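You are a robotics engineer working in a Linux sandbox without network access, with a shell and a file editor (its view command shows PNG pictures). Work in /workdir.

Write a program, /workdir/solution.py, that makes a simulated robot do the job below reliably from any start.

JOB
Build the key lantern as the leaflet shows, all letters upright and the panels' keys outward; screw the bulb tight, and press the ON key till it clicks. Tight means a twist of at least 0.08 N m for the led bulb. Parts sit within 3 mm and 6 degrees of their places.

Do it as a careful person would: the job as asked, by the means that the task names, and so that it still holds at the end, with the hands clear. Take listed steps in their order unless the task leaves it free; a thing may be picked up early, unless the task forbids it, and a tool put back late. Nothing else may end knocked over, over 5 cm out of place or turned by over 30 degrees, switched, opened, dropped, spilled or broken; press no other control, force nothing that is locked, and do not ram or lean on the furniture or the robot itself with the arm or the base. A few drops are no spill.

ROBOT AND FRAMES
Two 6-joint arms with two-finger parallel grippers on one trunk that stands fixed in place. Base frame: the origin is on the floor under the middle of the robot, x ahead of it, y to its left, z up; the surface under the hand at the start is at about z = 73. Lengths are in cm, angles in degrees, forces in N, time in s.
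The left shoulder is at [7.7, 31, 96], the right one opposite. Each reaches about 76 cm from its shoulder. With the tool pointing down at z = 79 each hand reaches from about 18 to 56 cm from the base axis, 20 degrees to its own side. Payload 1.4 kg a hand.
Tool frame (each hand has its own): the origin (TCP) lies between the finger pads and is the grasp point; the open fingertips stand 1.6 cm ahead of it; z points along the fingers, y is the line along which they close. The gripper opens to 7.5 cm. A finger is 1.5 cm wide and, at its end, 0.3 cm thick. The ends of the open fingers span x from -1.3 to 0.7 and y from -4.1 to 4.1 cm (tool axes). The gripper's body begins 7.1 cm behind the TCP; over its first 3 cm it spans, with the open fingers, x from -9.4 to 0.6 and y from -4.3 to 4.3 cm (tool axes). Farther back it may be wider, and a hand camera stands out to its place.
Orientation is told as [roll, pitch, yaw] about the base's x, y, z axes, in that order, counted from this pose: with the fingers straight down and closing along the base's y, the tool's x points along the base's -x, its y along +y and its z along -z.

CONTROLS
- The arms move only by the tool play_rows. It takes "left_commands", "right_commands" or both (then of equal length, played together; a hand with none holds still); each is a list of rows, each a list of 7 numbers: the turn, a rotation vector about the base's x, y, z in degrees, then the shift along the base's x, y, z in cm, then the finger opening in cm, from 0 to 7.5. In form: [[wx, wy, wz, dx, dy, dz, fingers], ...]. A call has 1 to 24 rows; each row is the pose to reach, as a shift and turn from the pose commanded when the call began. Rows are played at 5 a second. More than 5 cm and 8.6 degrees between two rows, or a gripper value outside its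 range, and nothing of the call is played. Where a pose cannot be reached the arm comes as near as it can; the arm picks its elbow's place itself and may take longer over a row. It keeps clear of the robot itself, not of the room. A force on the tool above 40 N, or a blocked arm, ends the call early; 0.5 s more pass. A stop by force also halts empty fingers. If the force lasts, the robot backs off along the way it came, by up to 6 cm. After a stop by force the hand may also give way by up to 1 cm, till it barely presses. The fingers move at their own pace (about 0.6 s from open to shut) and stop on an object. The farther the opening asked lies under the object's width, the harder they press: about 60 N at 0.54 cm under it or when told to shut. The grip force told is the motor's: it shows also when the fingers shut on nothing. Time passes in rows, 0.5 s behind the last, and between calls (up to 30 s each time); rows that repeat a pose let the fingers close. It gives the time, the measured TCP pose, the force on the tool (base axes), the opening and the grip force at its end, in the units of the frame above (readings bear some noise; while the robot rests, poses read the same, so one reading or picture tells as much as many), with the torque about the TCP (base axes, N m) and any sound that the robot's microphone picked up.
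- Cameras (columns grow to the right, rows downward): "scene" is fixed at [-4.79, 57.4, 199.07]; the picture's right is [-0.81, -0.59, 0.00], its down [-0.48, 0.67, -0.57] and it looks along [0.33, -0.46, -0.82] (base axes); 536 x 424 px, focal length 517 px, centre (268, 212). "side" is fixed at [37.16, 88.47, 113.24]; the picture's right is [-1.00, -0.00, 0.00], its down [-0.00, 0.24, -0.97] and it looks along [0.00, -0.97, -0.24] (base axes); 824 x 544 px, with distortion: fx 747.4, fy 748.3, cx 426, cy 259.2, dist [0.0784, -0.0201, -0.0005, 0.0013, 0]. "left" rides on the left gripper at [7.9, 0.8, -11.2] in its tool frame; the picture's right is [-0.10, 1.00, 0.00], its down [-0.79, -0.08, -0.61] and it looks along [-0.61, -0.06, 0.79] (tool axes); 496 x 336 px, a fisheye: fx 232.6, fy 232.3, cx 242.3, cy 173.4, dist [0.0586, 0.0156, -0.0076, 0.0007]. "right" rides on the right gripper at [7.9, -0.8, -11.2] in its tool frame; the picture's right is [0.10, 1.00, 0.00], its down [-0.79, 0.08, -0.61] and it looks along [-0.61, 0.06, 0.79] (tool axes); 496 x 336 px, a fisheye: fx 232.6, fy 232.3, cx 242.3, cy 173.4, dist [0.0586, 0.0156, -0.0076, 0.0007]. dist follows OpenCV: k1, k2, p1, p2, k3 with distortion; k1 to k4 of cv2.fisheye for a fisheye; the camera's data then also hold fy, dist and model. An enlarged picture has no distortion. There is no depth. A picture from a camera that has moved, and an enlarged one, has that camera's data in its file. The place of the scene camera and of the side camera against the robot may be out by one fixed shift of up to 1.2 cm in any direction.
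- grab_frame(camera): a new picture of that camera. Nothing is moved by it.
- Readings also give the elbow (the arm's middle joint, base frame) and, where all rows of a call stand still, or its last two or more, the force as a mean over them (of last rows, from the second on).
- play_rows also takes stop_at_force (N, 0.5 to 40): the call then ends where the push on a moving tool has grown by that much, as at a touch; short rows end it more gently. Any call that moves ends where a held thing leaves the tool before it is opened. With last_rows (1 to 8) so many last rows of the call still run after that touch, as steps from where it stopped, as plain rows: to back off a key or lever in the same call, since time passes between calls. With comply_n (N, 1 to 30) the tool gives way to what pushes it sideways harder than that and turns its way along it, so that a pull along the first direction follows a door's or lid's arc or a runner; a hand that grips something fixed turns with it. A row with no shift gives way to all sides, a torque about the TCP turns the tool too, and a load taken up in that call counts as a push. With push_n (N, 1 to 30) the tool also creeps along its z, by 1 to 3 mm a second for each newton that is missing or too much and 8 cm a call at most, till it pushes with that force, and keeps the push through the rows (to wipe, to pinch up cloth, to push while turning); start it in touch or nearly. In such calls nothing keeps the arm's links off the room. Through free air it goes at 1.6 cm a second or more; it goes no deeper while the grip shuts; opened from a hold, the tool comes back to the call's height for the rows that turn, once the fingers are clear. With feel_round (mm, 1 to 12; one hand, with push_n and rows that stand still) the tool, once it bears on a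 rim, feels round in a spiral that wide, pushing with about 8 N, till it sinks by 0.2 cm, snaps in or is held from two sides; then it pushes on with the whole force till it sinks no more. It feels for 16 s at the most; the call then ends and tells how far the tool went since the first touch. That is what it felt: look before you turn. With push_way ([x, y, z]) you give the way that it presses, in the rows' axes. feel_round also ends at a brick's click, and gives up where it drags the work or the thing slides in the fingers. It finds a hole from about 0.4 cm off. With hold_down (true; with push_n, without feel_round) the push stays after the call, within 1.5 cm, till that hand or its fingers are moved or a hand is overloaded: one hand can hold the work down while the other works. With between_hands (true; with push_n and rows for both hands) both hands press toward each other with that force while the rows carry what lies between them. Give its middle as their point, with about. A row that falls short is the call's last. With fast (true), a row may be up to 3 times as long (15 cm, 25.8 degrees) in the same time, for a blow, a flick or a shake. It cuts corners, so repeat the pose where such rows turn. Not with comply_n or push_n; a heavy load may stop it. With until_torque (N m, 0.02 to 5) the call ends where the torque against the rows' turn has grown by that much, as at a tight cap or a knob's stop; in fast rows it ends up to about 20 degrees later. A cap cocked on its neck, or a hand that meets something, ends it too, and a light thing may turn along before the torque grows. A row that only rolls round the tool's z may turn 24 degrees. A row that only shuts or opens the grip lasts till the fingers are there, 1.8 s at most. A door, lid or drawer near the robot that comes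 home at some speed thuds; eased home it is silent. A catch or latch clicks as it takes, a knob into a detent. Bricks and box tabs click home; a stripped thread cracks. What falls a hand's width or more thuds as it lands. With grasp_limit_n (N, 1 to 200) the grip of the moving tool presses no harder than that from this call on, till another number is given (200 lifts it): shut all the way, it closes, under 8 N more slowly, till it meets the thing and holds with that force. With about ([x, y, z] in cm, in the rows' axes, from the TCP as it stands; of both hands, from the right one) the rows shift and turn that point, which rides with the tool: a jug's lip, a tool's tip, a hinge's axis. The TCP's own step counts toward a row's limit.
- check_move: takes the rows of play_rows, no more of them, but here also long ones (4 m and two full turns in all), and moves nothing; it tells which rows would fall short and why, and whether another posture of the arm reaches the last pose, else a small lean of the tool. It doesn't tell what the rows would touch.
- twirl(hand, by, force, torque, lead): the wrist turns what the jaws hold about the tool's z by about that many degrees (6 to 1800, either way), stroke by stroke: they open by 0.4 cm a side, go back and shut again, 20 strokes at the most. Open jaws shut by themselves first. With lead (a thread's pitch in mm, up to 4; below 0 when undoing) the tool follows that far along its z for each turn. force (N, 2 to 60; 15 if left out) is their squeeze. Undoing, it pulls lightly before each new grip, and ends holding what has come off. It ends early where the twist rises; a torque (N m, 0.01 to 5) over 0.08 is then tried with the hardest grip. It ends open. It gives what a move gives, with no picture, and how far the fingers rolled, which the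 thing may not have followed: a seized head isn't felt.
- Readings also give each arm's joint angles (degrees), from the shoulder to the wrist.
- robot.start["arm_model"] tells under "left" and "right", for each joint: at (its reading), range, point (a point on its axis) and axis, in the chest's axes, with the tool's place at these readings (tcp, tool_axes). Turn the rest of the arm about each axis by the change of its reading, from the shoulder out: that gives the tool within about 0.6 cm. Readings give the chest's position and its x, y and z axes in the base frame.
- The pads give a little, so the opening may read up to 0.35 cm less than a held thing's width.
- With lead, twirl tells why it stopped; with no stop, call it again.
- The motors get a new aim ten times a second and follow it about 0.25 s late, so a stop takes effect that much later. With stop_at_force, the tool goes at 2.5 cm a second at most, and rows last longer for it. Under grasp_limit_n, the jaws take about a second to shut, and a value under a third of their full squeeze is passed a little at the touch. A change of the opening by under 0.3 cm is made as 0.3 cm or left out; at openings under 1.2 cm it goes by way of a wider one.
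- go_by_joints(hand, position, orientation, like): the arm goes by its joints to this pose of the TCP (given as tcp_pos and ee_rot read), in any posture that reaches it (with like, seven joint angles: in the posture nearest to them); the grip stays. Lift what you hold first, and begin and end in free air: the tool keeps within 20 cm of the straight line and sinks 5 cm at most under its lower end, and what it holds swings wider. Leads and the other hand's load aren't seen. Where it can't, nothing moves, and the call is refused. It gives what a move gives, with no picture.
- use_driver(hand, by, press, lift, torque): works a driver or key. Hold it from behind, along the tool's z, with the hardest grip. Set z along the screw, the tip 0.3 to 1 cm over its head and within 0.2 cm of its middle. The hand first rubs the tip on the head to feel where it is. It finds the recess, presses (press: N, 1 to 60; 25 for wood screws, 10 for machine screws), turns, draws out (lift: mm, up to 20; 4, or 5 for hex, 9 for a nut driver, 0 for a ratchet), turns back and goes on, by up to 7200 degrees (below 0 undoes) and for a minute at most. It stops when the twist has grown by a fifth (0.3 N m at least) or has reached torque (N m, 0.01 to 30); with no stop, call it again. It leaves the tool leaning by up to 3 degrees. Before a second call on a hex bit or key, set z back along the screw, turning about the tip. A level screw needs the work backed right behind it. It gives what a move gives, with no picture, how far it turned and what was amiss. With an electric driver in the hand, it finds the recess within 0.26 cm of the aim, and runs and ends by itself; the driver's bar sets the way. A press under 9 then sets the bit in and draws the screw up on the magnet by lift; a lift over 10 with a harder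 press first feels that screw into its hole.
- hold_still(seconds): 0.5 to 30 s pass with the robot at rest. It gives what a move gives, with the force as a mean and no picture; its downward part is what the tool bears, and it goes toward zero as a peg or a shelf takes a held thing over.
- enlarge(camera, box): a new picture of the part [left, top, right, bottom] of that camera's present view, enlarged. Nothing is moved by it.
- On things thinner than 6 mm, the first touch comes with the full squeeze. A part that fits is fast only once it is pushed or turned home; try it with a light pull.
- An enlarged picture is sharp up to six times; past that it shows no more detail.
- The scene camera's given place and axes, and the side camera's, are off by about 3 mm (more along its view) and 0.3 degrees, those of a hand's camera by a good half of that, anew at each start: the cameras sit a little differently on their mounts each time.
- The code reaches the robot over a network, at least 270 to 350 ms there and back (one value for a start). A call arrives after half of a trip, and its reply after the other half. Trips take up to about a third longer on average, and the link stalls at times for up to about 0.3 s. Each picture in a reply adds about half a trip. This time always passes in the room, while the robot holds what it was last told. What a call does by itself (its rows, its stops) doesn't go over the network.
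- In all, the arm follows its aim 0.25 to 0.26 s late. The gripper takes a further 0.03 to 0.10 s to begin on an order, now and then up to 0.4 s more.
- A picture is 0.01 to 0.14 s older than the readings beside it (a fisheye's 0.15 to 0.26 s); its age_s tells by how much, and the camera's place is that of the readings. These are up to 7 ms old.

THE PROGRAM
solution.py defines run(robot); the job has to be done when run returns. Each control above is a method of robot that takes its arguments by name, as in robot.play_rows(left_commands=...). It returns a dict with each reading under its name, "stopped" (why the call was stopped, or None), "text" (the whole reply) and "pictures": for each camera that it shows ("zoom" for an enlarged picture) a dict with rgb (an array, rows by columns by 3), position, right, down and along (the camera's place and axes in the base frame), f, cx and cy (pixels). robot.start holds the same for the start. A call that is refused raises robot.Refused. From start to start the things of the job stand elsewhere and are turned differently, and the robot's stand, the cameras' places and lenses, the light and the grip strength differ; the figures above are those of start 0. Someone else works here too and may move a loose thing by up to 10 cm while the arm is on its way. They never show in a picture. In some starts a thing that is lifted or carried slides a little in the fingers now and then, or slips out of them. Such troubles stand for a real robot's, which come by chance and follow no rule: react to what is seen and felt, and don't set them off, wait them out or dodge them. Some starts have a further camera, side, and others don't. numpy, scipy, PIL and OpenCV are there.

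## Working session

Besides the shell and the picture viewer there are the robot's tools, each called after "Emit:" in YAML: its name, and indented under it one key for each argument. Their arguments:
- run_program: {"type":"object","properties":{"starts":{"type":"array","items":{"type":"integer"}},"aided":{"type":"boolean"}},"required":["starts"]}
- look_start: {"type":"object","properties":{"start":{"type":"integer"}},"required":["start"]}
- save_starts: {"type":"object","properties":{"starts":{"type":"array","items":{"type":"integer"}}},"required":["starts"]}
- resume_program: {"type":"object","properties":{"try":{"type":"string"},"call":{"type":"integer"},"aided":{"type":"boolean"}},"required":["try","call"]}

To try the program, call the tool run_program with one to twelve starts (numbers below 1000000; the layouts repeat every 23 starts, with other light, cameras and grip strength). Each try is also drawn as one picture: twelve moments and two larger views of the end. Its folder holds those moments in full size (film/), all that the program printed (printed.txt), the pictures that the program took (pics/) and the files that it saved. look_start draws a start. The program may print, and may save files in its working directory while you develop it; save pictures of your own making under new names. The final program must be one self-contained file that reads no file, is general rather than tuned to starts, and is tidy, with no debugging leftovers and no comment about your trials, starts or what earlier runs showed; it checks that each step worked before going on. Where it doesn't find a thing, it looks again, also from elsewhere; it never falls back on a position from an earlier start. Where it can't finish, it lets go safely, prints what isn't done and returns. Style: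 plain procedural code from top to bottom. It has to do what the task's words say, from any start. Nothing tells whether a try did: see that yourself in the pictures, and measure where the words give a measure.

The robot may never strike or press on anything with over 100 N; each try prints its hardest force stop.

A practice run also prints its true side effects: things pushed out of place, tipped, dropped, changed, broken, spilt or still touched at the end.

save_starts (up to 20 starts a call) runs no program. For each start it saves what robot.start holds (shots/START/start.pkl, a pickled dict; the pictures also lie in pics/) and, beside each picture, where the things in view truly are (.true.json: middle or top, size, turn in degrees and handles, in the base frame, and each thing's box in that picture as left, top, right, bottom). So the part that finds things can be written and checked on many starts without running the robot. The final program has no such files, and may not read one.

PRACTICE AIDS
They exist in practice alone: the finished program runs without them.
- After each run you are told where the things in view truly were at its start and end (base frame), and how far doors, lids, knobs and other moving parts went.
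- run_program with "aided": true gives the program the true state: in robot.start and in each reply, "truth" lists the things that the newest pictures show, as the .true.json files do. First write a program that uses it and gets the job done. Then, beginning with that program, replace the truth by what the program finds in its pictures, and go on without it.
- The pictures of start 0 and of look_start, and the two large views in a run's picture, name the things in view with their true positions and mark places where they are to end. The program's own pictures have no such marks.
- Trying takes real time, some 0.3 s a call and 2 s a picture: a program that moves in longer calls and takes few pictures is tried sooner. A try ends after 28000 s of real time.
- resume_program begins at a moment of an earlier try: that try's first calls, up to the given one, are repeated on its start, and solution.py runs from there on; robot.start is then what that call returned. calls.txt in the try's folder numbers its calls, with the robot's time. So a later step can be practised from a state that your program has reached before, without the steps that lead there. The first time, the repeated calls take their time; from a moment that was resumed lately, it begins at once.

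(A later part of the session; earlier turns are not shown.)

Emit:
run_program:
  starts: [1002,1003,1004,1005,1006,1007,1008,1009,1010,1011,1012,1013]
  aided: false

```text
start 1002: the program ran to its end; ended at 1198 s after 606 calls; force stops 0; side effects: none; picture: runs/046_start1002/film.png
truly, at the start (base frame, cm): lantern plinth middle [45.8, -7.1, 75.7], turned -112.0 degrees; frosted tube middle [35.6, 25.9, 77.5], turned -92.0 degrees; corner post middle [56.5, -30.4, 81.1], turned 109.0 degrees; corner post middle [58.3, -35.7, 81.1], turned 19.0 degrees; corner post middle [60.1, -41.0, 81.1], turned 109.0 degrees; corner post middle [62.0, -46.3, 81.1], turned -161.0 degrees; cream key panel middle [41.0, 23.0, 79.4], turned -90.0 degrees; red key panel middle [46.4, 23.0, 79.4], turned -90.0 degrees; cream key panel middle [57.2, 23.0, 79.4], turned -90.0 degrees; red key panel middle [51.8, 23.0, 79.4], turned -90.0 degrees; top frame middle [39.9, -39.2, 74.5], turned 26.0 degrees; lantern roof middle [47.2, -57.6, 75.3], turned 147.0 degrees; led bulb middle [41.5, 31.9, 74.4], turned 37.0 degrees; red keycap middle [56.2, -45.1, 74.6], turned -2.0 degrees; panel board middle [49.8, 18.0, 74.9], turned -90.0 degrees; post board middle [51.0, -41.2, 74.5], turned -71.0 degrees
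truly, at the end (base frame, cm): lantern plinth middle [40.4, -4.6, 75.7], turned 2.0 degrees; frosted tube middle [40.3, -3.0, 80.2], turned -173.0 degrees; corner post middle [45.5, -7.8, 81.4], turned 92.0 degrees; corner post middle [35.5, -8.2, 81.4], turned 2.0 degrees; corner post middle [45.1, 2.2, 81.4], turned -178.0 degrees; corner post middle [35.1, 1.8, 81.3], turned -88.0 degrees; cream key panel middle [40.0, 2.5, 81.7], turned -177.0 degrees; red key panel middle [34.8, -3.2, 81.7], turned -88.0 degrees; cream key panel middle [40.5, -8.5, 81.7], turned 2.0 degrees; red key panel middle [45.8, -2.7, 81.7], turned 92.0 degrees; top frame middle [40.3, -3.0, 88.0], turned 92.0 degrees; lantern roof middle [40.3, -3.0, 89.6], turned -88.0 degrees; led bulb middle [40.3, -3.0, 79.9], turned -152.0 degrees; red keycap middle [40.7, -11.5, 77.4], turned 1.0 degrees; post board middle [51.0, -41.2, 74.5], turned -71.0 degrees
The lantern is built, the bulb is tight and the ON key has clicked.

start 1003: the program ran to its end; ended at 1388 s after 684 calls; force stops 0; side effects: none; picture: runs/046_start1003/film.png
truly, at the start (base frame, cm): lantern plinth middle [48.7, -2.9, 75.7], turned 13.0 degrees; frosted tube middle [43.3, 17.3, 77.9], turned 105.0 degrees; corner post middle [53.5, -20.6, 81.1], turned 90.0 degrees; corner post middle [53.5, -26.2, 81.1], turned 0.0 degrees; corner post middle [53.5, -31.8, 81.1], turned 90.0 degrees; corner post middle [53.5, -37.4, 81.1], turned 180.0 degrees; cream key panel middle [35.7, 29.1, 79.4], turned -91.0 degrees; red key panel middle [41.1, 29.0, 79.4], turned -91.0 degrees; cream key panel middle [51.9, 28.7, 79.4], turned -91.0 degrees; red key panel middle [46.5, 28.8, 79.4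], turned -91.0 degrees; top frame middle [35.2, -26.5, 74.5], turned 47.0 degrees; lantern roof middle [34.0, -42.8, 75.3], turned 91.0 degrees; led bulb middle [31.6, 18.0, 75.0], turned -161.0 degrees; red keycap middle [59.3, -20.5, 73.9], turned 96.0 degrees; panel board middle [44.4, 23.9, 74.9], turned -91.0 degrees; post board middle [44.8, -29.0, 74.5], turned -90.0 degrees
truly, at the end (base frame, cm): lantern plinth middle [37.1, -0.1, 75.7], turned 177.0 degrees; frosted tube middle [37.0, -1.7, 80.2], turned -128.0 degrees; corner post middle [42.3, 3.1, 81.3], turned 177.0 degrees; corner post middle [31.7, -6.4, 81.3], turned -3.0 degrees; corner post middle [41.7, -7.0, 81.3], turned 87.0 degrees; corner post middle [32.2, 3.6, 81.3], turned -93.0 degrees; cream key panel middle [36.7, -7.2, 81.7], turned -3.0 degrees; red key panel middle [31.5, -1.4, 81.7], turned -93.0 degrees; cream key panel middle [37.3, 3.8, 81.7], turned 177.0 degrees; red key panel middle [42.5, -2.0, 81.7], turned 87.0 degrees; top frame middle [37.0, -1.7, 88.0], turned 87.0 degrees; lantern roof middle [37.0, -1.7, 89.5], turned 177.0 degrees; led bulb middle [37.0, -1.7, 79.9], turned 178.0 degrees; red keycap middle [37.4, 6.8, 77.4], turned 176.0 degrees; post board middle [44.8, -29.0, 74.5], turned -90.0 degrees; panel board middle [44.4, 23.9, 74.9], turned -91.0 degrees
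The lantern is built, the bulb is tight and the ON key has clicked.

start 1004: the program ran to its end; ended at 1499 s after 771 calls; force stops 0; side effects: none; picture: runs/046_start1004/film.png
truly, at the start (base frame, cm): lantern plinth middle [50.0, -10.5, 75.7], turned 100.0 degrees; frosted tube middle [60.8, 4.6, 75.4], turned 88.0 degrees; corner post middle [57.5, -35.3, 81.1], turned 86.0 degrees; corner post middle [57.1, -40.9, 81.1], turned -4.0 degrees; corner post middle [56.7, -46.5, 81.1], turned 86.0 degrees; corner post middle [56.3, -52.1, 81.1], turned 176.0 degrees; cream key panel middle [37.2, 22.6, 79.4], turned -99.0 degrees; red key panel middle [42.6, 21.8, 79.4], turned -99.0 degrees; cream key panel middle [53.2, 20.2, 79.4], turned -99.0 degrees; red key panel middle [47.9, 21.0, 79.4], turned -99.0 degrees; top frame middle [37.7, -32.8, 74.4], turned -14.0 degrees; lantern roof middle [40.0, -55.5, 75.5], turned 118.0 degrees; led bulb middle [34.5, 7.5, 75.3], turned -95.0 degrees; red keycap middle [49.3, -44.6, 74.6], turned 118.0 degrees; panel board middle [45.1, 16.4, 74.9], turned -99.0 degrees; post board middle [48.2, -43.1, 74.5], turned -94.0 degrees
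truly, at the end (base frame, cm): lantern plinth middle [37.5, -4.3, 75.7], turned 83.0 degrees; frosted tube middle [35.9, -4.1, 80.2], turned -74.0 degrees; corner post middle [40.2, -9.7, 81.4], turned 83.0 degrees; corner post middle [30.3, -8.4, 81.4], turned -8.0 degrees; corner post middle [41.5, 0.2, 81.4], turned 173.0 degrees; corner post middle [31.6, 1.5, 81.4], turned -97.0 degrees; cream key panel middle [30.4, -3.3, 81.7], turned -98.0 degrees; red key panel middle [35.2, -9.6, 81.7], turned -8.0 degrees; cream key panel middle [41.4, -4.8, 81.7], turned 82.0 degrees; red key panel middle [36.6, 1.4, 81.7], turned 173.0 degrees; top frame middle [35.9, -4.1, 88.0], turned -7.0 degrees; lantern roof middle [35.9, -4.1, 89.6], turned -97.0 degrees; led bulb middle [35.9, -4.1, 79.9], turned -109.0 degrees; red keycap middle [44.3, -5.2, 77.4], turned 83.0 degrees; post board middle [48.2, -43.1, 74.5], turned -94.0 degrees
The lantern is built, the bulb is tight and the ON key has clicked.

start 1005: the program ran to its end; ended at 897 s after 398 calls; force stops 0; side effects: lantern key on the floor; picture: runs/046_start1005/film.png
truly, at the start (base frame, cm): lantern plinth middle [49.1, -5.2, 75.7], turned 175.0 degrees; frosted tube middle [42.6, 18.6, 77.9], turned 59.0 degrees; corner post middle [53.5, -25.6, 81.1], turned 90.0 degrees; corner post middle [53.5, -31.2, 81.1], turned 0.0 degrees; corner post middle [53.5, -36.8, 81.1], turned 90.0 degrees; corner post middle [53.5, -42.4, 81.1], turned 180.0 degrees; cream key panel middle [36.8, 29.2, 79.4], turned -94.0 degrees; red key panel middle [42.1, 28.9, 79.4], turned -94.0 degrees; cream key panel middle [52.9, 28.2, 79.4], turned -94.0 degrees; red key panel middle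 [47.5, 28.5, 79.4], turned -94.0 degrees; top frame middle [36.4, -22.8, 74.5], turned -95.0 degrees; lantern roof middle [33.8, -47.5, 75.4], turned 12.0 degrees; led bulb middle [56.5, 43.0, 74.4], turned -56.0 degrees; red keycap middle [52.8, -48.7, 73.9], turned -77.0 degrees; panel board middle [45.2, 23.7, 74.9], turned -94.0 degrees; post board middle [44.8, -34.0, 74.5], turned -90.0 degrees
truly, at the end (base frame, cm): lantern plinth middle [37.7, 1.2, 75.7], turned 175.0 degrees; frosted tube middle [42.6, 18.6, 77.9], turned 59.0 degrees; corner post middle [53.5, -25.6, 81.1], turned 90.0 degrees; corner post middle [53.5, -31.2, 81.1], turned 0.0 degrees; corner post middle [53.5, -36.8, 81.1], turned 90.0 degrees; corner post middle [53.5, -42.4, 81.1], turned 180.0 degrees; cream key panel middle [36.8, 29.2, 79.4], turned -94.0 degrees; red key panel middle [42.1, 28.9, 79.4], turned -94.0 degrees; cream key panel middle [52.9, 28.2, 79.4], turned -94.0 degrees; red key panel middle [47.5, 28.5, 79.4], turned -94.0 degrees; top frame middle [36.4, -22.8, 74.5], turned -95.0 degrees; lantern roof middle [33.8, -47.5, 75.4], turned 12.0 degrees; led bulb middle [56.5, 43.0, 74.4], turned -56.0 degrees; red keycap middle [51.6, -59.7, 0.9], turned 145.0 degrees; post board middle [44.8, -34.0, 74.5], turned -90.0 degrees; panel board middle [45.2, 23.7, 74.9], turned -94.0 degrees
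Stopped: cannot find the keycap. Not done: keycap, bulb, tube, frame, roof, post 1, post 2, post 3, post 4, panel 1, panel 2, panel 3, panel 4.

start 1006: the program ran to its end; ended at 1200 s after 607 calls; force stops 0; side effects: none; picture: runs/046_start1006/film.png
truly, at the start (base frame, cm): lantern plinth middle [47.5, -3.8, 75.7], turned -137.0 degrees; frosted tube middle [53.6, 18.8, 77.9], turned 98.0 degrees; corner post middle [53.3, -23.4, 81.1], turned 101.0 degrees; corner post middle [54.4, -28.9, 81.1], turned 11.0 degrees; corner post middle [55.5, -34.4, 81.1], turned 101.0 degrees; corner post middle [56.6, -39.9, 81.1], turned -169.0 degrees; cream key panel middle [37.4, 33.4, 79.4], turned -106.0 degrees; red key panel middle [42.6, 31.9, 79.4], turned -106.0 degrees; cream key panel middle [53.0, 28.8, 79.4], turned -106.0 degrees; red key panel middle [47.8, 30.4, 79.4], turned -106.0 degrees; top frame middle [36.4, -25.2, 74.5], turned 11.0 degrees; lantern roof middle [32.9, -47.3, 75.1], turned -9.0 degrees; led bulb middle [32.6, 19.0, 75.3], turned -57.0 degrees; red keycap middle [50.2, -25.7, 74.6], turned -62.0 degrees; post board middle [46.4, -33.3, 74.5], turned -79.0 degrees; panel board middle [44.4, 26.1, 74.9], turned -106.0 degrees
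truly, at the end (base frame, cm): lantern plinth middle [36.1, 0.3, 75.7], turned 0.0 degrees; frosted tube middle [36.1, 1.9, 80.2], turned 90.0 degrees; corner post middle [41.1, -3.0, 81.4], turned 90.0 degrees; corner post middle [31.1, -3.1, 81.4], turned 0.0 degrees; corner post middle [41.0, 7.0, 81.4], turned -179.0 degrees; corner post middle [31.0, 6.9, 81.4], turned -90.0 degrees; cream key panel middle [36.0, 7.4, 81.7], turned -180.0 degrees; red key panel middle [41.6, 2.0, 81.7], turned 90.0 degrees; cream key panel middle [36.1, -3.6, 81.7], turned 0.0 degrees; red key panel middle [30.5, 1.9, 81.7], turned -90.0 degrees; top frame middle [36.0, 2.0, 88.0], turned 90.0 degrees; lantern roof middle [36.0, 2.0, 89.6], turned -90.0 degrees; led bulb middle [36.1, 1.9, 79.9], turned -117.0 degrees; red keycap middle [36.1, -6.6, 77.4], turned 0.0 degrees; panel board middle [44.4, 26.1, 74.9], turned -106.0 degrees; post board middle [46.4, -33.3, 74.5], turned -79.0 degrees
The lantern is built, the bulb is tight and the ON key has clicked.

start 1007: the program ran to its end; ended at 1253 s after 633 calls; force stops 0; side effects: none; picture: runs/046_start1007/film.png
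truly, at the start (base frame, cm): lantern plinth middle [47.0, 4.5, 75.7], turned -138.0 degrees; frosted tube middle [46.5, 23.8, 77.9], turned -128.0 degrees; corner post middle [52.4, -16.4, 81.1], turned 87.0 degrees; corner post middle [52.1, -22.0, 81.1], turned -3.0 degrees; corner post middle [51.9, -27.6, 81.1], turned 87.0 degrees; corner post middle [51.6, -33.2, 81.1], turned 177.0 degrees; cream key panel middle [38.5, 40.3, 79.4], turned -89.0 degrees; red key panel middle [43.9, 40.4, 79.4], turned -89.0 degrees; cream key panel middle [54.7, 40.5, 79.4], turned -89.0 degrees; red key panel middle [49.3, 40.4, 79.4], turned -89.0 degrees; top frame middle [41.5, -16.3, 74.5], turned -175.0 degrees; lantern roof middle [31.3, -35.7, 75.5], turned -47.0 degrees; led bulb middle [32.2, 17.1, 74.4], turned 13.0 degrees; red keycap middle [43.8, -38.6, 73.9], turned 96.0 degrees; post board middle [43.3, -24.4, 74.5], turned -93.0 degrees; panel board middle [47.3, 35.4, 74.9], turned -89.0 degrees
truly, at the end (base frame, cm): lantern plinth middle [37.0, 2.7, 75.7], turned 2.0 degrees; frosted tube middle [37.0, 4.3, 80.2], turned -165.0 degrees; corner post middle [41.7, 9.5, 81.3], turned -178.0 degrees; corner post middle [32.0, -0.8, 81.3], turned 2.0 degrees; corner post middle [42.1, -0.5, 81.3], turned 91.0 degrees; corner post middle [31.7, 9.2, 81.3], turned -88.0 degrees; cream key panel middle [36.7, 9.8, 81.7], turned -178.0 degrees; red key panel middle [42.4, 4.5, 81.7], turned 92.0 degrees; cream key panel middle [37.0, -1.2, 81.7], turned 2.0 degrees; red key panel middle [31.4, 4.1, 81.7], turned -88.0 degrees; top frame middle [36.9, 4.3, 88.0], turned -178.0 degrees; lantern roof middle [36.9, 4.3, 89.5], turned 92.0 degrees; led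 bulb middle [36.9, 4.3, 79.9], turned 10.0 degrees; red keycap middle [37.2, -4.2, 77.4], turned 2.0 degrees; panel board middle [47.1, 35.4, 74.9], turned -87.0 degrees; post board middle [43.3, -24.4, 74.5], turned -93.0 degrees
The lantern is built, the bulb is tight and the ON key has clicked.

start 1008: the program ran to its end; ended at 1493 s after 765 calls; force stops 0; side effects: none; picture: runs/046_start1008/film.png
truly, at the start (base frame, cm): lantern plinth middle [50.1, -12.6, 75.7], turned -2.0 degrees; frosted tube middle [55.1, 6.1, 77.9], turned -34.0 degrees; corner post middle [54.1, -34.9, 81.1], turned 96.0 degrees; corner post middle [54.6, -40.5, 81.1], turned 6.0 degrees; corner post middle [55.2, -46.1, 81.1], turned 96.0 degrees; corner post middle [55.7, -51.6, 81.1], turned -174.0 degrees; cream key panel middle [36.0, 18.0, 79.4], turned -90.0 degrees; red key panel middle [41.4, 18.0, 79.4], turned -90.0 degrees; cream key panel middle [52.2, 18.0, 79.4], turned -90.0 degrees; red key panel middle [46.8, 18.0, 79.4], turned -90.0 degrees; top frame middle [42.7, -33.5, 74.5], turned -30.0 degrees; lantern roof middle [44.2, -56.1, 75.5], turned -129.0 degrees; led bulb middle [65.4, 19.3, 74.4], turned -140.0 degrees; red keycap middle [57.7, -55.4, 74.6], turned 161.0 degrees; panel board middle [44.8, 13.0, 74.9], turned -90.0 degrees; post board middle [46.2, -44.1, 74.5], turned -84.0 degrees
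truly, at the end (base frame, cm): lantern plinth middle [38.9, -7.6, 75.7], turned 84.0 degrees; frosted tube middle [37.3, -7.4, 80.2], turned -49.0 degrees; corner post middle [41.8, -12.9, 81.4], turned 84.0 degrees; corner post middle [31.8, -11.9, 81.3], turned -6.0 degrees; corner post middle [42.8, -2.9, 81.3], turned 174.0 degrees; corner post middle [32.8, -1.9, 81.4], turned -96.0 degrees; cream key panel middle [31.8, -6.8, 81.7], turned -96.0 degrees; red key panel middle [37.8, -1.9, 81.7], turned 174.0 degrees; cream key panel middle [42.8, -7.9, 81.7], turned 84.0 degrees; red key panel middle [36.7, -12.9, 81.7], turned -6.0 degrees; top frame middle [37.3, -7.4, 88.0], turned 84.0 degrees; lantern roof middle [37.2, -7.3, 89.6], turned -96.0 degrees; led bulb middle [37.3, -7.4, 79.9], turned -136.0 degrees; red keycap middle [45.7, -8.3, 77.4], turned 84.0 degrees; post board middle [46.2, -44.1, 74.5], turned -84.0 degrees
The lantern is built, the bulb is tight and the ON key has clicked.

start 1009: the program ran to its end; ended at 1241 s after 626 calls; force stops 0; side effects: none; picture: runs/046_start1009/film.png
truly, at the start (base frame, cm): lantern plinth middle [50.7, 2.6, 75.7], turned -126.0 degrees; frosted tube middle [55.8, 22.5, 77.9], turned 158.0 degrees; corner post middle [58.2, -19.4, 81.1], turned 94.0 degrees; corner post middle [58.6, -25.0, 81.1], turned 4.0 degrees; corner post middle [59.0, -30.5, 81.1], turned 94.0 degrees; corner post middle [59.5, -36.1, 81.1], turned -176.0 degrees; cream key panel middle [41.3, 36.9, 79.4], turned -90.0 degrees; red key panel middle [46.7, 36.9, 79.4], turned -90.0 degrees; cream key panel middle [57.5, 37.0, 79.4], turned -90.0 degrees; red key panel middle [52.1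, 36.9, 79.4], turned -90.0 degrees; top frame middle [45.3, -17.6, 74.5], turned -175.0 degrees; lantern roof middle [42.0, -38.7, 75.5], turned -101.0 degrees; led bulb middle [45.2, 21.7, 75.3], turned 147.0 degrees; red keycap middle [49.9, -31.0, 74.6], turned -178.0 degrees; post board middle [50.2, -28.4, 74.5], turned -86.0 degrees; panel board middle [50.1, 31.9, 74.9], turned -90.0 degrees
truly, at the end (base frame, cm): lantern plinth middle [39.9, 3.7, 75.7], turned 5.0 degrees; frosted tube middle [39.8, 5.3, 80.2], turned 97.0 degrees; corner post middle [44.3, 10.8, 81.3], turned -175.0 degrees; corner post middle [35.2, -0.1, 81.4], turned 5.0 degrees; corner post middle [45.2, 0.8, 81.4], turned 95.0 degrees; corner post middle [34.3, 9.9, 81.4], turned -85.0 degrees; cream key panel middle [39.3, 10.8, 81.7], turned -175.0 degrees; red key panel middle [45.3, 5.9, 81.7], turned 95.0 degrees; cream key panel middle [40.2, -0.1, 81.7], turned 5.0 degrees; red key panel middle [34.3, 4.9, 81.7], turned -85.0 degrees; top frame middle [39.8, 5.3, 88.0], turned -85.0 degrees; lantern roof middle [39.8, 5.3, 89.6], turned -85.0 degrees; led bulb middle [39.8, 5.3, 79.9], turned 58.0 degrees; red keycap middle [40.6, -3.1, 77.4], turned 4.0 degrees; panel board middle [50.1, 31.9, 74.9], turned -87.0 degrees; post board middle [50.2, -28.4, 74.5], turned -86.0 degrees
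The lantern is built, the bulb is tight and the ON key has clicked.

start 1010: the program ran to its end; ended at 1291 s after 636 calls; force stops 0; side effects: none; picture: runs/046_start1010/film.png
truly, at the start (base frame, cm): lantern plinth middle [43.9, 4.9, 75.7], turned -87.0 degrees; frosted tube middle [33.9, 22.7, 77.9], turned 34.0 degrees; corner post middle [49.4, -18.6, 81.1], turned 90.0 degrees; corner post middle [49.4, -24.2, 81.1], turned 0.0 degrees; corner post middle [49.4, -29.8, 81.1], turned 90.0 degrees; corner post middle [49.5, -35.4, 81.1], turned -180.0 degrees; cream key panel middle [32.4, 35.7, 79.4], turned -97.0 degrees; red key panel middle [37.7, 35.0, 79.4], turned -97.0 degrees; cream key panel middle [48.5, 33.7, 79.4], turned -97.0 degrees; red key panel middle [43.1, 34.4, 79.4], turned -97.0 degrees; top frame middle [37.7, -16.1, 74.5], turned -148.0 degrees; lantern roof middle [28.2, -39.7, 75.5], turned 18.0 degrees; led bulb middle [49.8, 23.9, 75.3], turned -141.0 degrees; red keycap middle [47.8, -42.7, 73.7], turned 146.0 degrees; panel board middle [40.5, 29.7, 74.9], turned -97.0 degrees; post board middle [40.7, -27.1, 74.5], turned -90.0 degrees
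truly, at the end (base frame, cm): lantern plinth middle [32.8, 5.9, 75.7], turned -94.0 degrees; corner post middle [39.8, 10.4, 81.3], turned 175.0 degrees; corner post middle [29.0, 1.2, 81.3], turned -4.0 degrees; corner post middle [39.0, 0.4, 81.3], turned 85.0 degrees; corner post middle [29.8, 11.2, 81.3], turned -95.0 degrees; cream key panel middle [39.9, 5.4, 81.7], turned 86.0 degrees; red key panel middle [34.8, 11.3, 81.7], turned 176.0 degrees; cream key panel middle [28.9, 6.2, 81.7], turned -94.0 degrees; red key panel middle [33.9, 0.3, 81.7], turned -5.0 degrees; top frame middle [34.4, 5.7, 88.0], turned -94.0 degrees; lantern roof middle [34.4, 5.7, 89.5], turned 175.0 degrees; led bulb middle [34.4, 5.8, 79.9], turned 60.0 degrees; red keycap middle [25.9, 6.4, 77.4], turned -93.0 degrees; panel board middle [40.4, 29.7, 74.9], turned -97.0 degrees; post board middle [40.7, -27.1, 74.5], turned -90.0 degrees
The lantern is built, the bulb is tight and the ON key has clicked.

start 1011: the program ran to its end; ended at 1407 s after 706 calls; force stops 0; side effects: none; picture: runs/046_start1011/film.png
truly, at the start (base frame, cm): lantern plinth middle [50.0, -8.9, 75.7], turned 134.0 degrees; frosted tube middle [59.3, 8.7, 77.9], turned 65.0 degrees; corner post middle [60.8, -30.7, 81.1], turned 87.0 degrees; corner post middle [60.6, -36.3, 81.1], turned -3.0 degrees; corner post middle [60.3, -41.9, 81.1], turned 87.0 degrees; corner post middle [60.0, -47.4, 81.1], turned 177.0 degrees; cream key panel middle [44.2, 28.5, 79.4], turned -100.0 degrees; red key panel middle [49.5, 27.6, 79.4], turned -100.0 degrees; cream key panel middle [60.2, 25.6, 79.4], turned -100.0 degrees; red key panel middle [54.9, 26.6, 79.4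], turned -100.0 degrees; top frame middle [49.8, -31.6, 74.5], turned -77.0 degrees; lantern roof middle [39.8, -48.6, 75.5], turned -146.0 degrees; led bulb middle [47.6, 15.8, 75.3], turned -165.0 degrees; red keycap middle [54.4, -43.0, 74.6], turned -106.0 degrees; post board middle [51.7, -38.7, 74.5], turned -93.0 degrees
truly, at the end (base frame, cm): lantern plinth middle [43.0, -5.2, 75.7], turned 8.0 degrees; frosted tube middle [42.9, -3.6, 80.2], turned 51.0 degrees; corner post middle [48.5, -7.9, 81.3], turned 98.0 degrees; corner post middle [38.5, -9.2, 81.3], turned 8.0 degrees; corner post middle [47.1, 2.0, 81.3], turned -172.0 degrees; corner post middle [37.2, 0.7, 81.3], turned -82.0 degrees; cream key panel middle [43.5, -9.0, 81.7], turned 8.0 degrees; red key panel middle [37.4, -4.4, 81.7], turned -82.0 degrees; cream key panel middle [42.0, 1.8, 81.7], turned -172.0 degrees; red key panel middle [48.3, -2.9, 81.7], turned 98.0 degrees; top frame middle [42.8, -3.6, 88.0], turned 8.0 degrees; lantern roof middle [42.7, -3.7, 89.5], turned -172.0 degrees; led bulb middle [42.8, -3.6, 79.9], turned 118.0 degrees; red keycap middle [44.0, -12.0, 77.4], turned 8.0 degrees; post board middle [51.7, -38.7, 74.5], turned -93.0 degrees
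The lantern is built, the bulb is tight and the ON key has clicked.

start 1012: the program ran to its end; ended at 1338 s after 691 calls; force stops 0; side effects: none; picture: runs/046_start1012/film.png
truly, at the start (base frame, cm): lantern plinth middle [46.4, -10.2, 75.7], turned -80.0 degrees; frosted tube middle [57.2, 3.9, 77.9], turned 136.0 degrees; corner post middle [61.0, -36.8, 81.1], turned 82.0 degrees; corner post middle [60.2, -42.3, 81.1], turned -8.0 degrees; corner post middle [59.4, -47.9, 81.1], turned 82.0 degrees; corner post middle [58.6, -53.4, 81.1], turned 172.0 degrees; cream key panel middle [40.1, 20.3, 79.4], turned -92.0 degrees; red key panel middle [45.5, 20.1, 79.4], turned -92.0 degrees; cream key panel middle [56.3, 19.7, 79.4], turned -92.0 degrees; red key panel middle [50.9, 19.9, 79.4], turned -92.0 degrees; top frame middle [44.1, -36.0, 74.5], turned 111.0 degrees; lantern roof middle [43.6, -55.0, 75.5], turned -84.0 degrees; led bulb middle [40.6, 3.5, 75.2], turned -79.0 degrees; red keycap middle [60.5, -33.1, 74.6], turned 11.0 degrees; panel board middle [48.7, 15.0, 74.9], turned -92.0 degrees; post board middle [51.2, -43.9, 74.5], turned -98.0 degrees
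truly, at the end (base frame, cm): lantern plinth middle [41.5, -7.5, 75.7], turned 87.0 degrees; frosted tube middle [39.9, -7.5, 80.2], turned 122.0 degrees; corner post middle [44.7, -12.7, 81.3], turned 87.0 degrees; corner post middle [34.6, -12.2, 81.4], turned -3.0 degrees; corner post middle [45.2, -2.7, 81.4], turned 177.0 degrees; corner post middle [35.2, -2.2, 81.4], turned -93.0 degrees; cream key panel middle [45.4, -7.8, 81.7], turned 87.0 degrees; red key panel middle [39.7, -12.9, 81.7], turned -3.0 degrees; cream key panel middle [34.4, -7.2, 81.7], turned -93.0 degrees; red key panel middle [40.2, -1.9, 81.7], turned 177.0 degrees; top frame middle [39.9, -7.5, 88.0], turned 177.0 degrees; lantern roof middle [40.0, -7.5, 89.6], turned -3.0 degrees; led bulb middle [39.9, -7.4, 79.9], turned 35.0 degrees; red keycap middle [48.4, -7.9, 77.4], turned 87.0 degrees; post board middle [51.2, -43.9, 74.5], turned -98.0 degrees
The lantern is built, the bulb is tight and the ON key has clicked.

start 1013: the program ran to its end; ended at 1349 s after 664 calls; force stops 0; side effects: none; picture: runs/046_start1013/film.png
truly, at the start (base frame, cm): lantern plinth middle [47.7, -7.4, 75.7], turned -85.0 degrees; frosted tube middle [54.3, 3.5, 77.1], turned 62.0 degrees; corner post middle [60.9, -29.1, 81.1], turned 96.0 degrees; corner post middle [61.4, -34.6, 81.1], turned 6.0 degrees; corner post middle [62.0, -40.2, 81.1], turned 96.0 degrees; corner post middle [62.6, -45.8, 81.1], turned -174.0 degrees; cream key panel middle [43.1, 26.1, 79.4], turned -88.0 degrees; red key panel middle [48.5, 26.3, 79.4], turned -88.0 degrees; cream key panel middle [59.2, 26.7, 79.4], turned -88.0 degrees; red key panel middle [53.9, 26.5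, 79.4], turned -88.0 degrees; top frame middle [51.3, -26.9, 74.5], turned 11.0 degrees; lantern roof middle [41.8, -52.5, 75.4], turned 42.0 degrees; led bulb middle [34.4, 35.2, 74.4], turned -140.0 degrees; red keycap middle [36.8, -31.7, 73.7], turned 35.0 degrees; post board middle [53.0, -38.3, 74.5], turned -84.0 degrees
truly, at the end (base frame, cm): lantern plinth middle [41.5, -9.4, 75.7], turned -2.0 degrees; frosted tube middle [41.5, -7.8, 80.2], turned 72.0 degrees; corner post middle [46.4, -13.0, 81.3], turned 88.0 degrees; corner post middle [36.3, -12.6, 81.4], turned -2.0 degrees; corner post middle [46.7, -2.9, 81.4], turned 178.0 degrees; corner post middle [36.7, -2.6, 81.4], turned -92.0 degrees; cream key panel middle [41.3, -13.3, 81.7], turned -2.0 degrees; red key panel middle [36.0, -7.6, 81.7], turned -92.0 degrees; cream key panel middle [41.7, -2.2, 81.7], turned 178.0 degrees; red key panel middle [47.1, -8.0, 81.7], turned 88.0 degrees; top frame middle [41.5, -7.8, 88.0], turned 88.0 degrees; lantern roof middle [41.6, -7.8, 89.6], turned 178.0 degrees; led bulb middle [41.5, -7.8, 79.9], turned 6.0 degrees; red keycap middle [41.2, -16.3, 77.4], turned -2.0 degrees; post board middle [53.0, -38.3, 74.5], turned -84.0 degrees
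The lantern is built, the bulb is tight and the ON key has clicked.
```

View /workdir/runs/046_start1005/film.png

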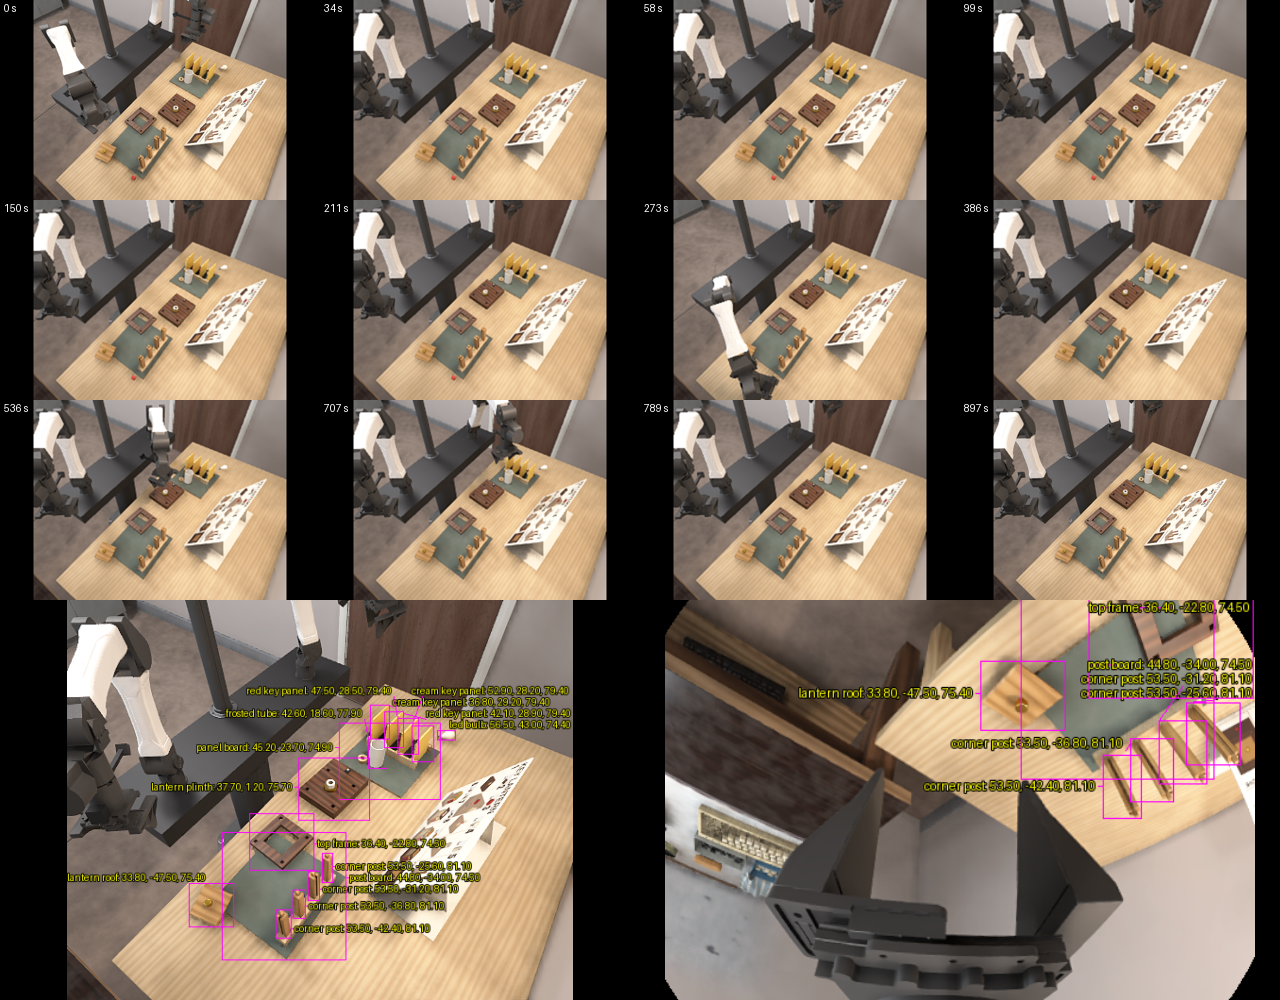

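```bash
cd /workdir; ls runs/046_start1005 runs/046_start1005/pics | head -60; sed -n 1,140p runs/046_start1005/calls.txt | cut -c1-230
```

```text
runs/046_start1005:
calls.txt
film
film.png
pics
printed.txt
solution.py

runs/046_start1005/pics:
000_left.json
000_left.png
000_right.json
000_right.png
000_scene.json
000_scene.png
000_side.json
000_side.png
006_right.json
006_right.png
007_zoom.json
007_zoom.png
008_zoom.json
008_zoom.png
011_right.json
011_right.png
014_right.json
014_right.png
016_right.json
016_right.png
017_zoom.json
017_zoom.png
019_zoom.json
019_zoom.png
020_zoom.json
020_zoom.png
021_zoom.json
021_zoom.png
026_left.json
026_left.png
029_left.json
029_left.png
031_left.json
031_left.png
032_zoom.json
032_zoom.png
035_left.json
035_left.png
036_zoom.json
036_zoom.png
041_right.json
041_right.png
042_zoom.json
042_zoom.png
045_right.json
045_right.png
048_right.json
048_right.png
049_zoom.json
049_zoom.png
052_zoom.json
1 0.9 s go_by_joints
2 2.0 s go_by_joints
3 5.0 s play_rows
4 8.9 s play_rows
5 9.2 s grab_frame
6 9.8 s enlarge
7 10.9 s enlarge
8 14.2 s play_rows
9 14.5 s grab_frame
10 17.7 s play_rows
11 18.0 s grab_frame
12 21.9 s play_rows
13 22.2 s grab_frame
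14 23.1 s enlarge
15 24.5 s enlarge
16 26.1 s enlarge
17 28.2 s enlarge
18 33.9 s play_rows
19 37.7 s play_rows
20 38.1 s grab_frame
21 41.5 s play_rows
22 41.9 s grab_frame
23 45.4 s play_rows
24 45.7 s grab_frame
25 46.7 s enlarge
26 51.3 s play_rows
27 51.7 s grab_frame
28 52.7 s enlarge
29 58.0 s play_rows
30 61.9 s play_rows
31 62.2 s grab_frame
32 63.4 s enlarge
33 67.5 s play_rows
34 67.8 s grab_frame
35 71.1 s play_rows
36 71.5 s grab_frame
37 72.8 s enlarge
38 78.4 s play_rows
39 78.7 s enlarge
40 83.9 s play_rows
41 84.3 s enlarge
42 91.0 s play_rows
43 91.3 s enlarge
44 99.1 s play_rows
45 103.1 s play_rows
46 103.5 s enlarge
47 109.5 s play_rows
48 109.8 s enlarge
49 116.4 s play_rows
50 119.6 s play_rows
51 119.9 s enlarge
52 123.6 s play_rows
53 123.9 s enlarge
54 128.3 s play_rows
55 128.7 s enlarge
56 132.4 s play_rows
57 132.8 s enlarge
58 135.8 s play_rows
59 138.8 s play_rows
60 139.2 s enlarge
61 139.8 s enlarge
62 140.4 s enlarge
63 141.1 s enlarge
64 141.8 s enlarge
65 150.3 s play_rows
66 154.0 s play_rows
67 158.5 s play_rows
68 158.9 s grab_frame
69 159.5 s enlarge
70 161.2 s play_rows
71 162.4 s play_rows
72 163.7 s play_rows
73 164.1 s enlarge
74 166.1 s play_rows
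75 167.3 s play_rows
76 168.6 s play_rows
77 170.2 s play_rows
78 171.9 s play_rows
79 172.2 s enlarge
80 176.7 s play_rows
81 177.0 s grab_frame
82 177.7 s enlarge
83 179.5 s play_rows
84 180.7 s play_rows
85 181.9 s play_rows
86 183.4 s play_rows
87 185.1 s play_rows
88 186.7 s play_rows
89 192.4 s play_rows
90 193.7 s play_rows
91 198.9 s play_rows
92 199.2 s enlarge
93 202.8 s play_rows
94 203.2 s enlarge
95 210.6 s play_rows
96 212.7 s play_rows
97 215.7 s play_rows
98 216.1 s grab_frame
99 216.6 s enlarge
100 221.5 s play_rows
101 227.0 s play_rows
102 227.3 s enlarge
103 232.7 s play_rows
104 235.4 s play_rows
105 238.2 s play_rows
106 238.6 s enlarge
107 243.3 s play_rows
108 243.7 s enlarge
109 246.1 s grab_frame
110 246.8 s enlarge
111 255.1 s play_rows
112 258.0 s play_rows
113 258.3 s enlarge
114 265.9 s play_rows
115 269.9 s play_rows
116 270.2 s grab_frame
117 270.9 s enlarge
118 272.8 s play_rows
119 274.0 s play_rows
120 275.4 s play_rows
121 275.8 s enlarge
122 277.8 s play_rows
123 279.4 s play_rows
124 281.1 s play_rows
125 281.4 s enlarge
126 287.5 s play_rows
127 287.8 s grab_frame
128 288.5 s enlarge
129 290.4 s play_rows
130 292.1 s play_rows
131 293.7 s play_rows
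132 295.3 s play_rows
133 297.7 s play_rows
134 300.1 s play_rows
135 300.5 s enlarge
136 307.9 s play_rows
137 308.2 s enlarge
138 312.9 s play_rows
139 313.3 s enlarge
140 322.3 s play_rows
```

```bash
cd /workdir; ls runs/046_start1005/pics/*.png | sed 's/.*\///' | tr '\n' ' '; cat dev/mont.py; cat runs/046_start1005/pics/041_right.json | head -30
```

```text
000_left.png 000_right.png 000_scene.png 000_side.png 006_right.png 007_zoom.png 008_zoom.png 011_right.png 014_right.png 016_right.png 017_zoom.png 019_zoom.png 020_zoom.png 021_zoom.png 026_left.png 029_left.png 031_left.png 032_zoom.png 035_left.png 036_zoom.png 041_right.png 042_zoom.png 045_right.png 048_right.png 049_zoom.png 052_zoom.png 055_zoom.png 058_zoom.png 062_zoom.png 065_zoom.png 069_zoom.png 072_zoom.png 074_zoom.png 077_zoom.png 080_zoom.png 081_zoom.png 083_zoom.png 084_zoom.png 085_zoom.png 091_right.png 092_zoom.png 096_zoom.png 103_zoom.png 106_right.png 107_zoom.png 119_zoom.png 121_zoom.png 126_right.png 127_zoom.png 131_zoom.png 135_zoom.png 138_zoom.png 139_right.png 140_zoom.png 144_zoom.png 147_right.png 148_zoom.png 153_zoom.png 157_zoom.png 160_right.png 161_zoom.png 168_zoom.png 171_zoom.png 173_zoom.png 177_right.png 178_zoom.png 182_zoom.png 187_zoom.png 194_zoom.png 196_zoom.png 197_right.png 201_right.png 203_right.png 205_right.png 207_right.png 211_left.png 213_left.png 215_left.png 217_left.png 221_right.png 223_right.png 225_right.png 227_right.png 231_left.png 233_left.png 235_left.png 237_left.png 241_right.png 245_right.png 247_right.png 249_right.png 253_left.png 256_left.png 258_left.png 260_left.png 264_right.png 266_right.png 269_right.png 271_right.png 275_left.png 277_left.png 279_left.png 281_left.png 284_zoom.png 287_right.png 289_right.png 291_right.png 293_right.png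 297_left.png 299_left.png 301_left.png 303_left.png 306_right.png 308_right.png 310_right.png 313_right.png 316_left.png 318_left.png 320_left.png 322_left.png 326_right.png 330_right.png 332_right.png 334_right.png 338_left.png 340_left.png 342_left.png 344_left.png 349_right.png 351_right.png 353_right.png 355_right.png 359_left.png 361_left.png 364_left.png 366_left.png 368_zoom.png 372_right.png 374_right.png 376_right.png 378_right.png 382_left.png 384_left.png 386_left.png 388_left.png 391_right.png 393_right.png 395_right.png 397_right.png 401_left.png 403_left.png 405_left.png 407_left.png 411_right.png 414_right.png 416_right.png 418_right.png 423_left.png 425_left.png 427_left.png 429_left.png 433_right.png 435_right.png 437_right.png 439_right.png 444_left.png 446_left.png 448_left.png 450_left.png import sys
from PIL import Image, ImageDraw
def mont(files,out,cols=3,scale=1.0):
    ims=[Image.open(f).convert('RGB') for f in files]
    ims=[m.resize((int(m.width*scale),int(m.height*scale)),Image.LANCZOS) for m in ims]
    w=max(m.width for m in ims); h=max(m.height for m in ims)
    W=Image.new('RGB',(w*min(cols,len(ims)),h*((len(ims)+cols-1)//cols)))
    for i,m in enumerate(ims):
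        W.paste(m,(i%cols*w,i//cols*h)); ImageDraw.Draw(W).text((i%cols*w+3,i//cols*h+3),files[i].split('/')[-1][:-4],fill=(0,255,255))
    W.save(out)
if __name__=='__main__':
    mont(sys.argv[3:],'/workdir/m.png',int(sys.argv[1]),float(sys.argv[2]))
{"position": [18.82, -23.17, 108.51], "right": [-0.593, 0.8048, -0.0228], "down": [0.6079, 0.4661, 0.6427], "along": [0.5281, 0.3672, -0.7657], "f": 232.6, "cx": 242.3, "cy": 173.4, "fy": 232.3, "dist": [0.0586, 0.0156, -0.0076, 0.0007], "model": "fisheye", "age_s": 0.2}
```

```bash
cd /workdir/runs/046_start1005/pics; python3 /workdir/dev/mont.py 4 0.65 126_right.png 127_zoom.png 131_zoom.png 135_zoom.png 138_zoom.png 139_right.png 140_zoom.png 144_zoom.png 147_right.png 148_zoom.png 153_zoom.png 157_zoom.png 160_right.png 161_zoom.png 168_zoom.png 171_zoom.png 173_zoom.png 177_right.png 178_zoom.png 182_zoom.png 187_zoom.png 194_zoom.png 196_zoom.png 197_right.png; sed -n 140,165p ../calls.txt
```

```text
140 322.3 s play_rows
141 327.5 s play_rows
142 327.8 s grab_frame
143 328.5 s enlarge
144 330.2 s play_rows
145 331.4 s play_rows
146 332.7 s play_rows
147 333.1 s enlarge
148 335.1 s play_rows
149 336.3 s play_rows
150 338.0 s play_rows
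151 339.7 s play_rows
152 340.0 s enlarge
153 345.3 s play_rows
154 346.4 s go_by_joints
155 347.4 s go_by_joints
156 349.2 s play_rows
157 351.1 s play_rows
158 351.4 s enlarge
159 357.4 s play_rows
160 357.8 s enlarge
161 360.5 s grab_frame
162 366.8 s play_rows
163 368.7 s play_rows
164 369.0 s grab_frame
165 372.2 s play_rows
```

View /workdir/m.png

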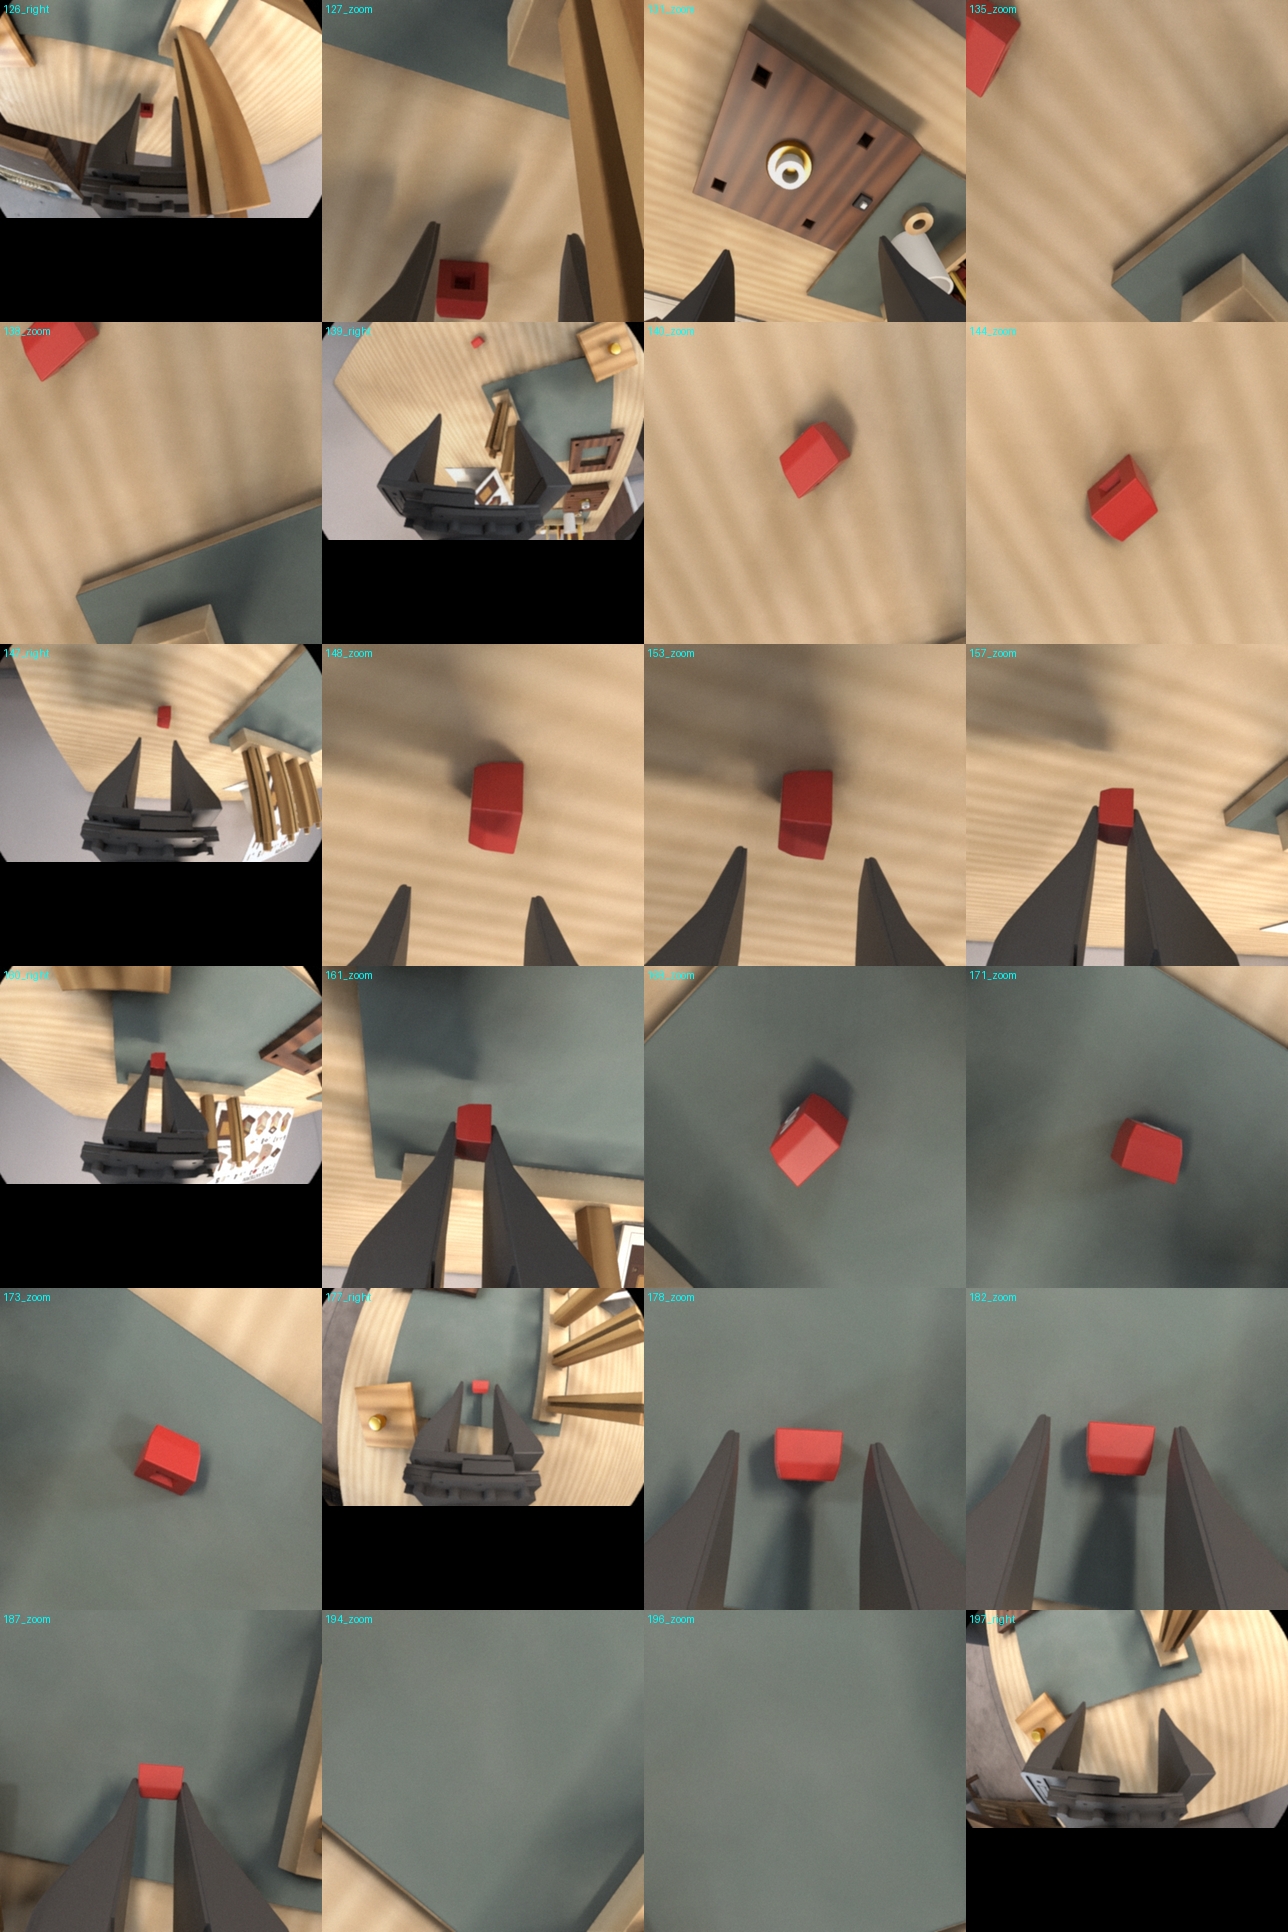

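```bash
cd /workdir; cp solution.py /tmp/solution_046.py; cat > solution.py <<'EOF'
def run(robot):
    print(robot.start["text"])
EOF
ls runs/046_start1005/film; cat runs/046_start1005/pics/187_zoom.json
```

```text
00_0s.png
01_34s.png
02_58s.png
03_99s.png
04_150s.png
05_211s.png
06_273s.png
07_386s.png
08_536s.png
09_707s.png
10_789s.png
11_897s.png
{"position": [44.24, -42.7, 92.1], "right": [0.9759, 0.2176, 0.0161], "down": [0.2163, -0.9745, 0.0604], "along": [0.0287, -0.0554, -0.998], "f": 546.8, "cx": 244.1, "cy": 327.4, "age_s": 0.199}
```

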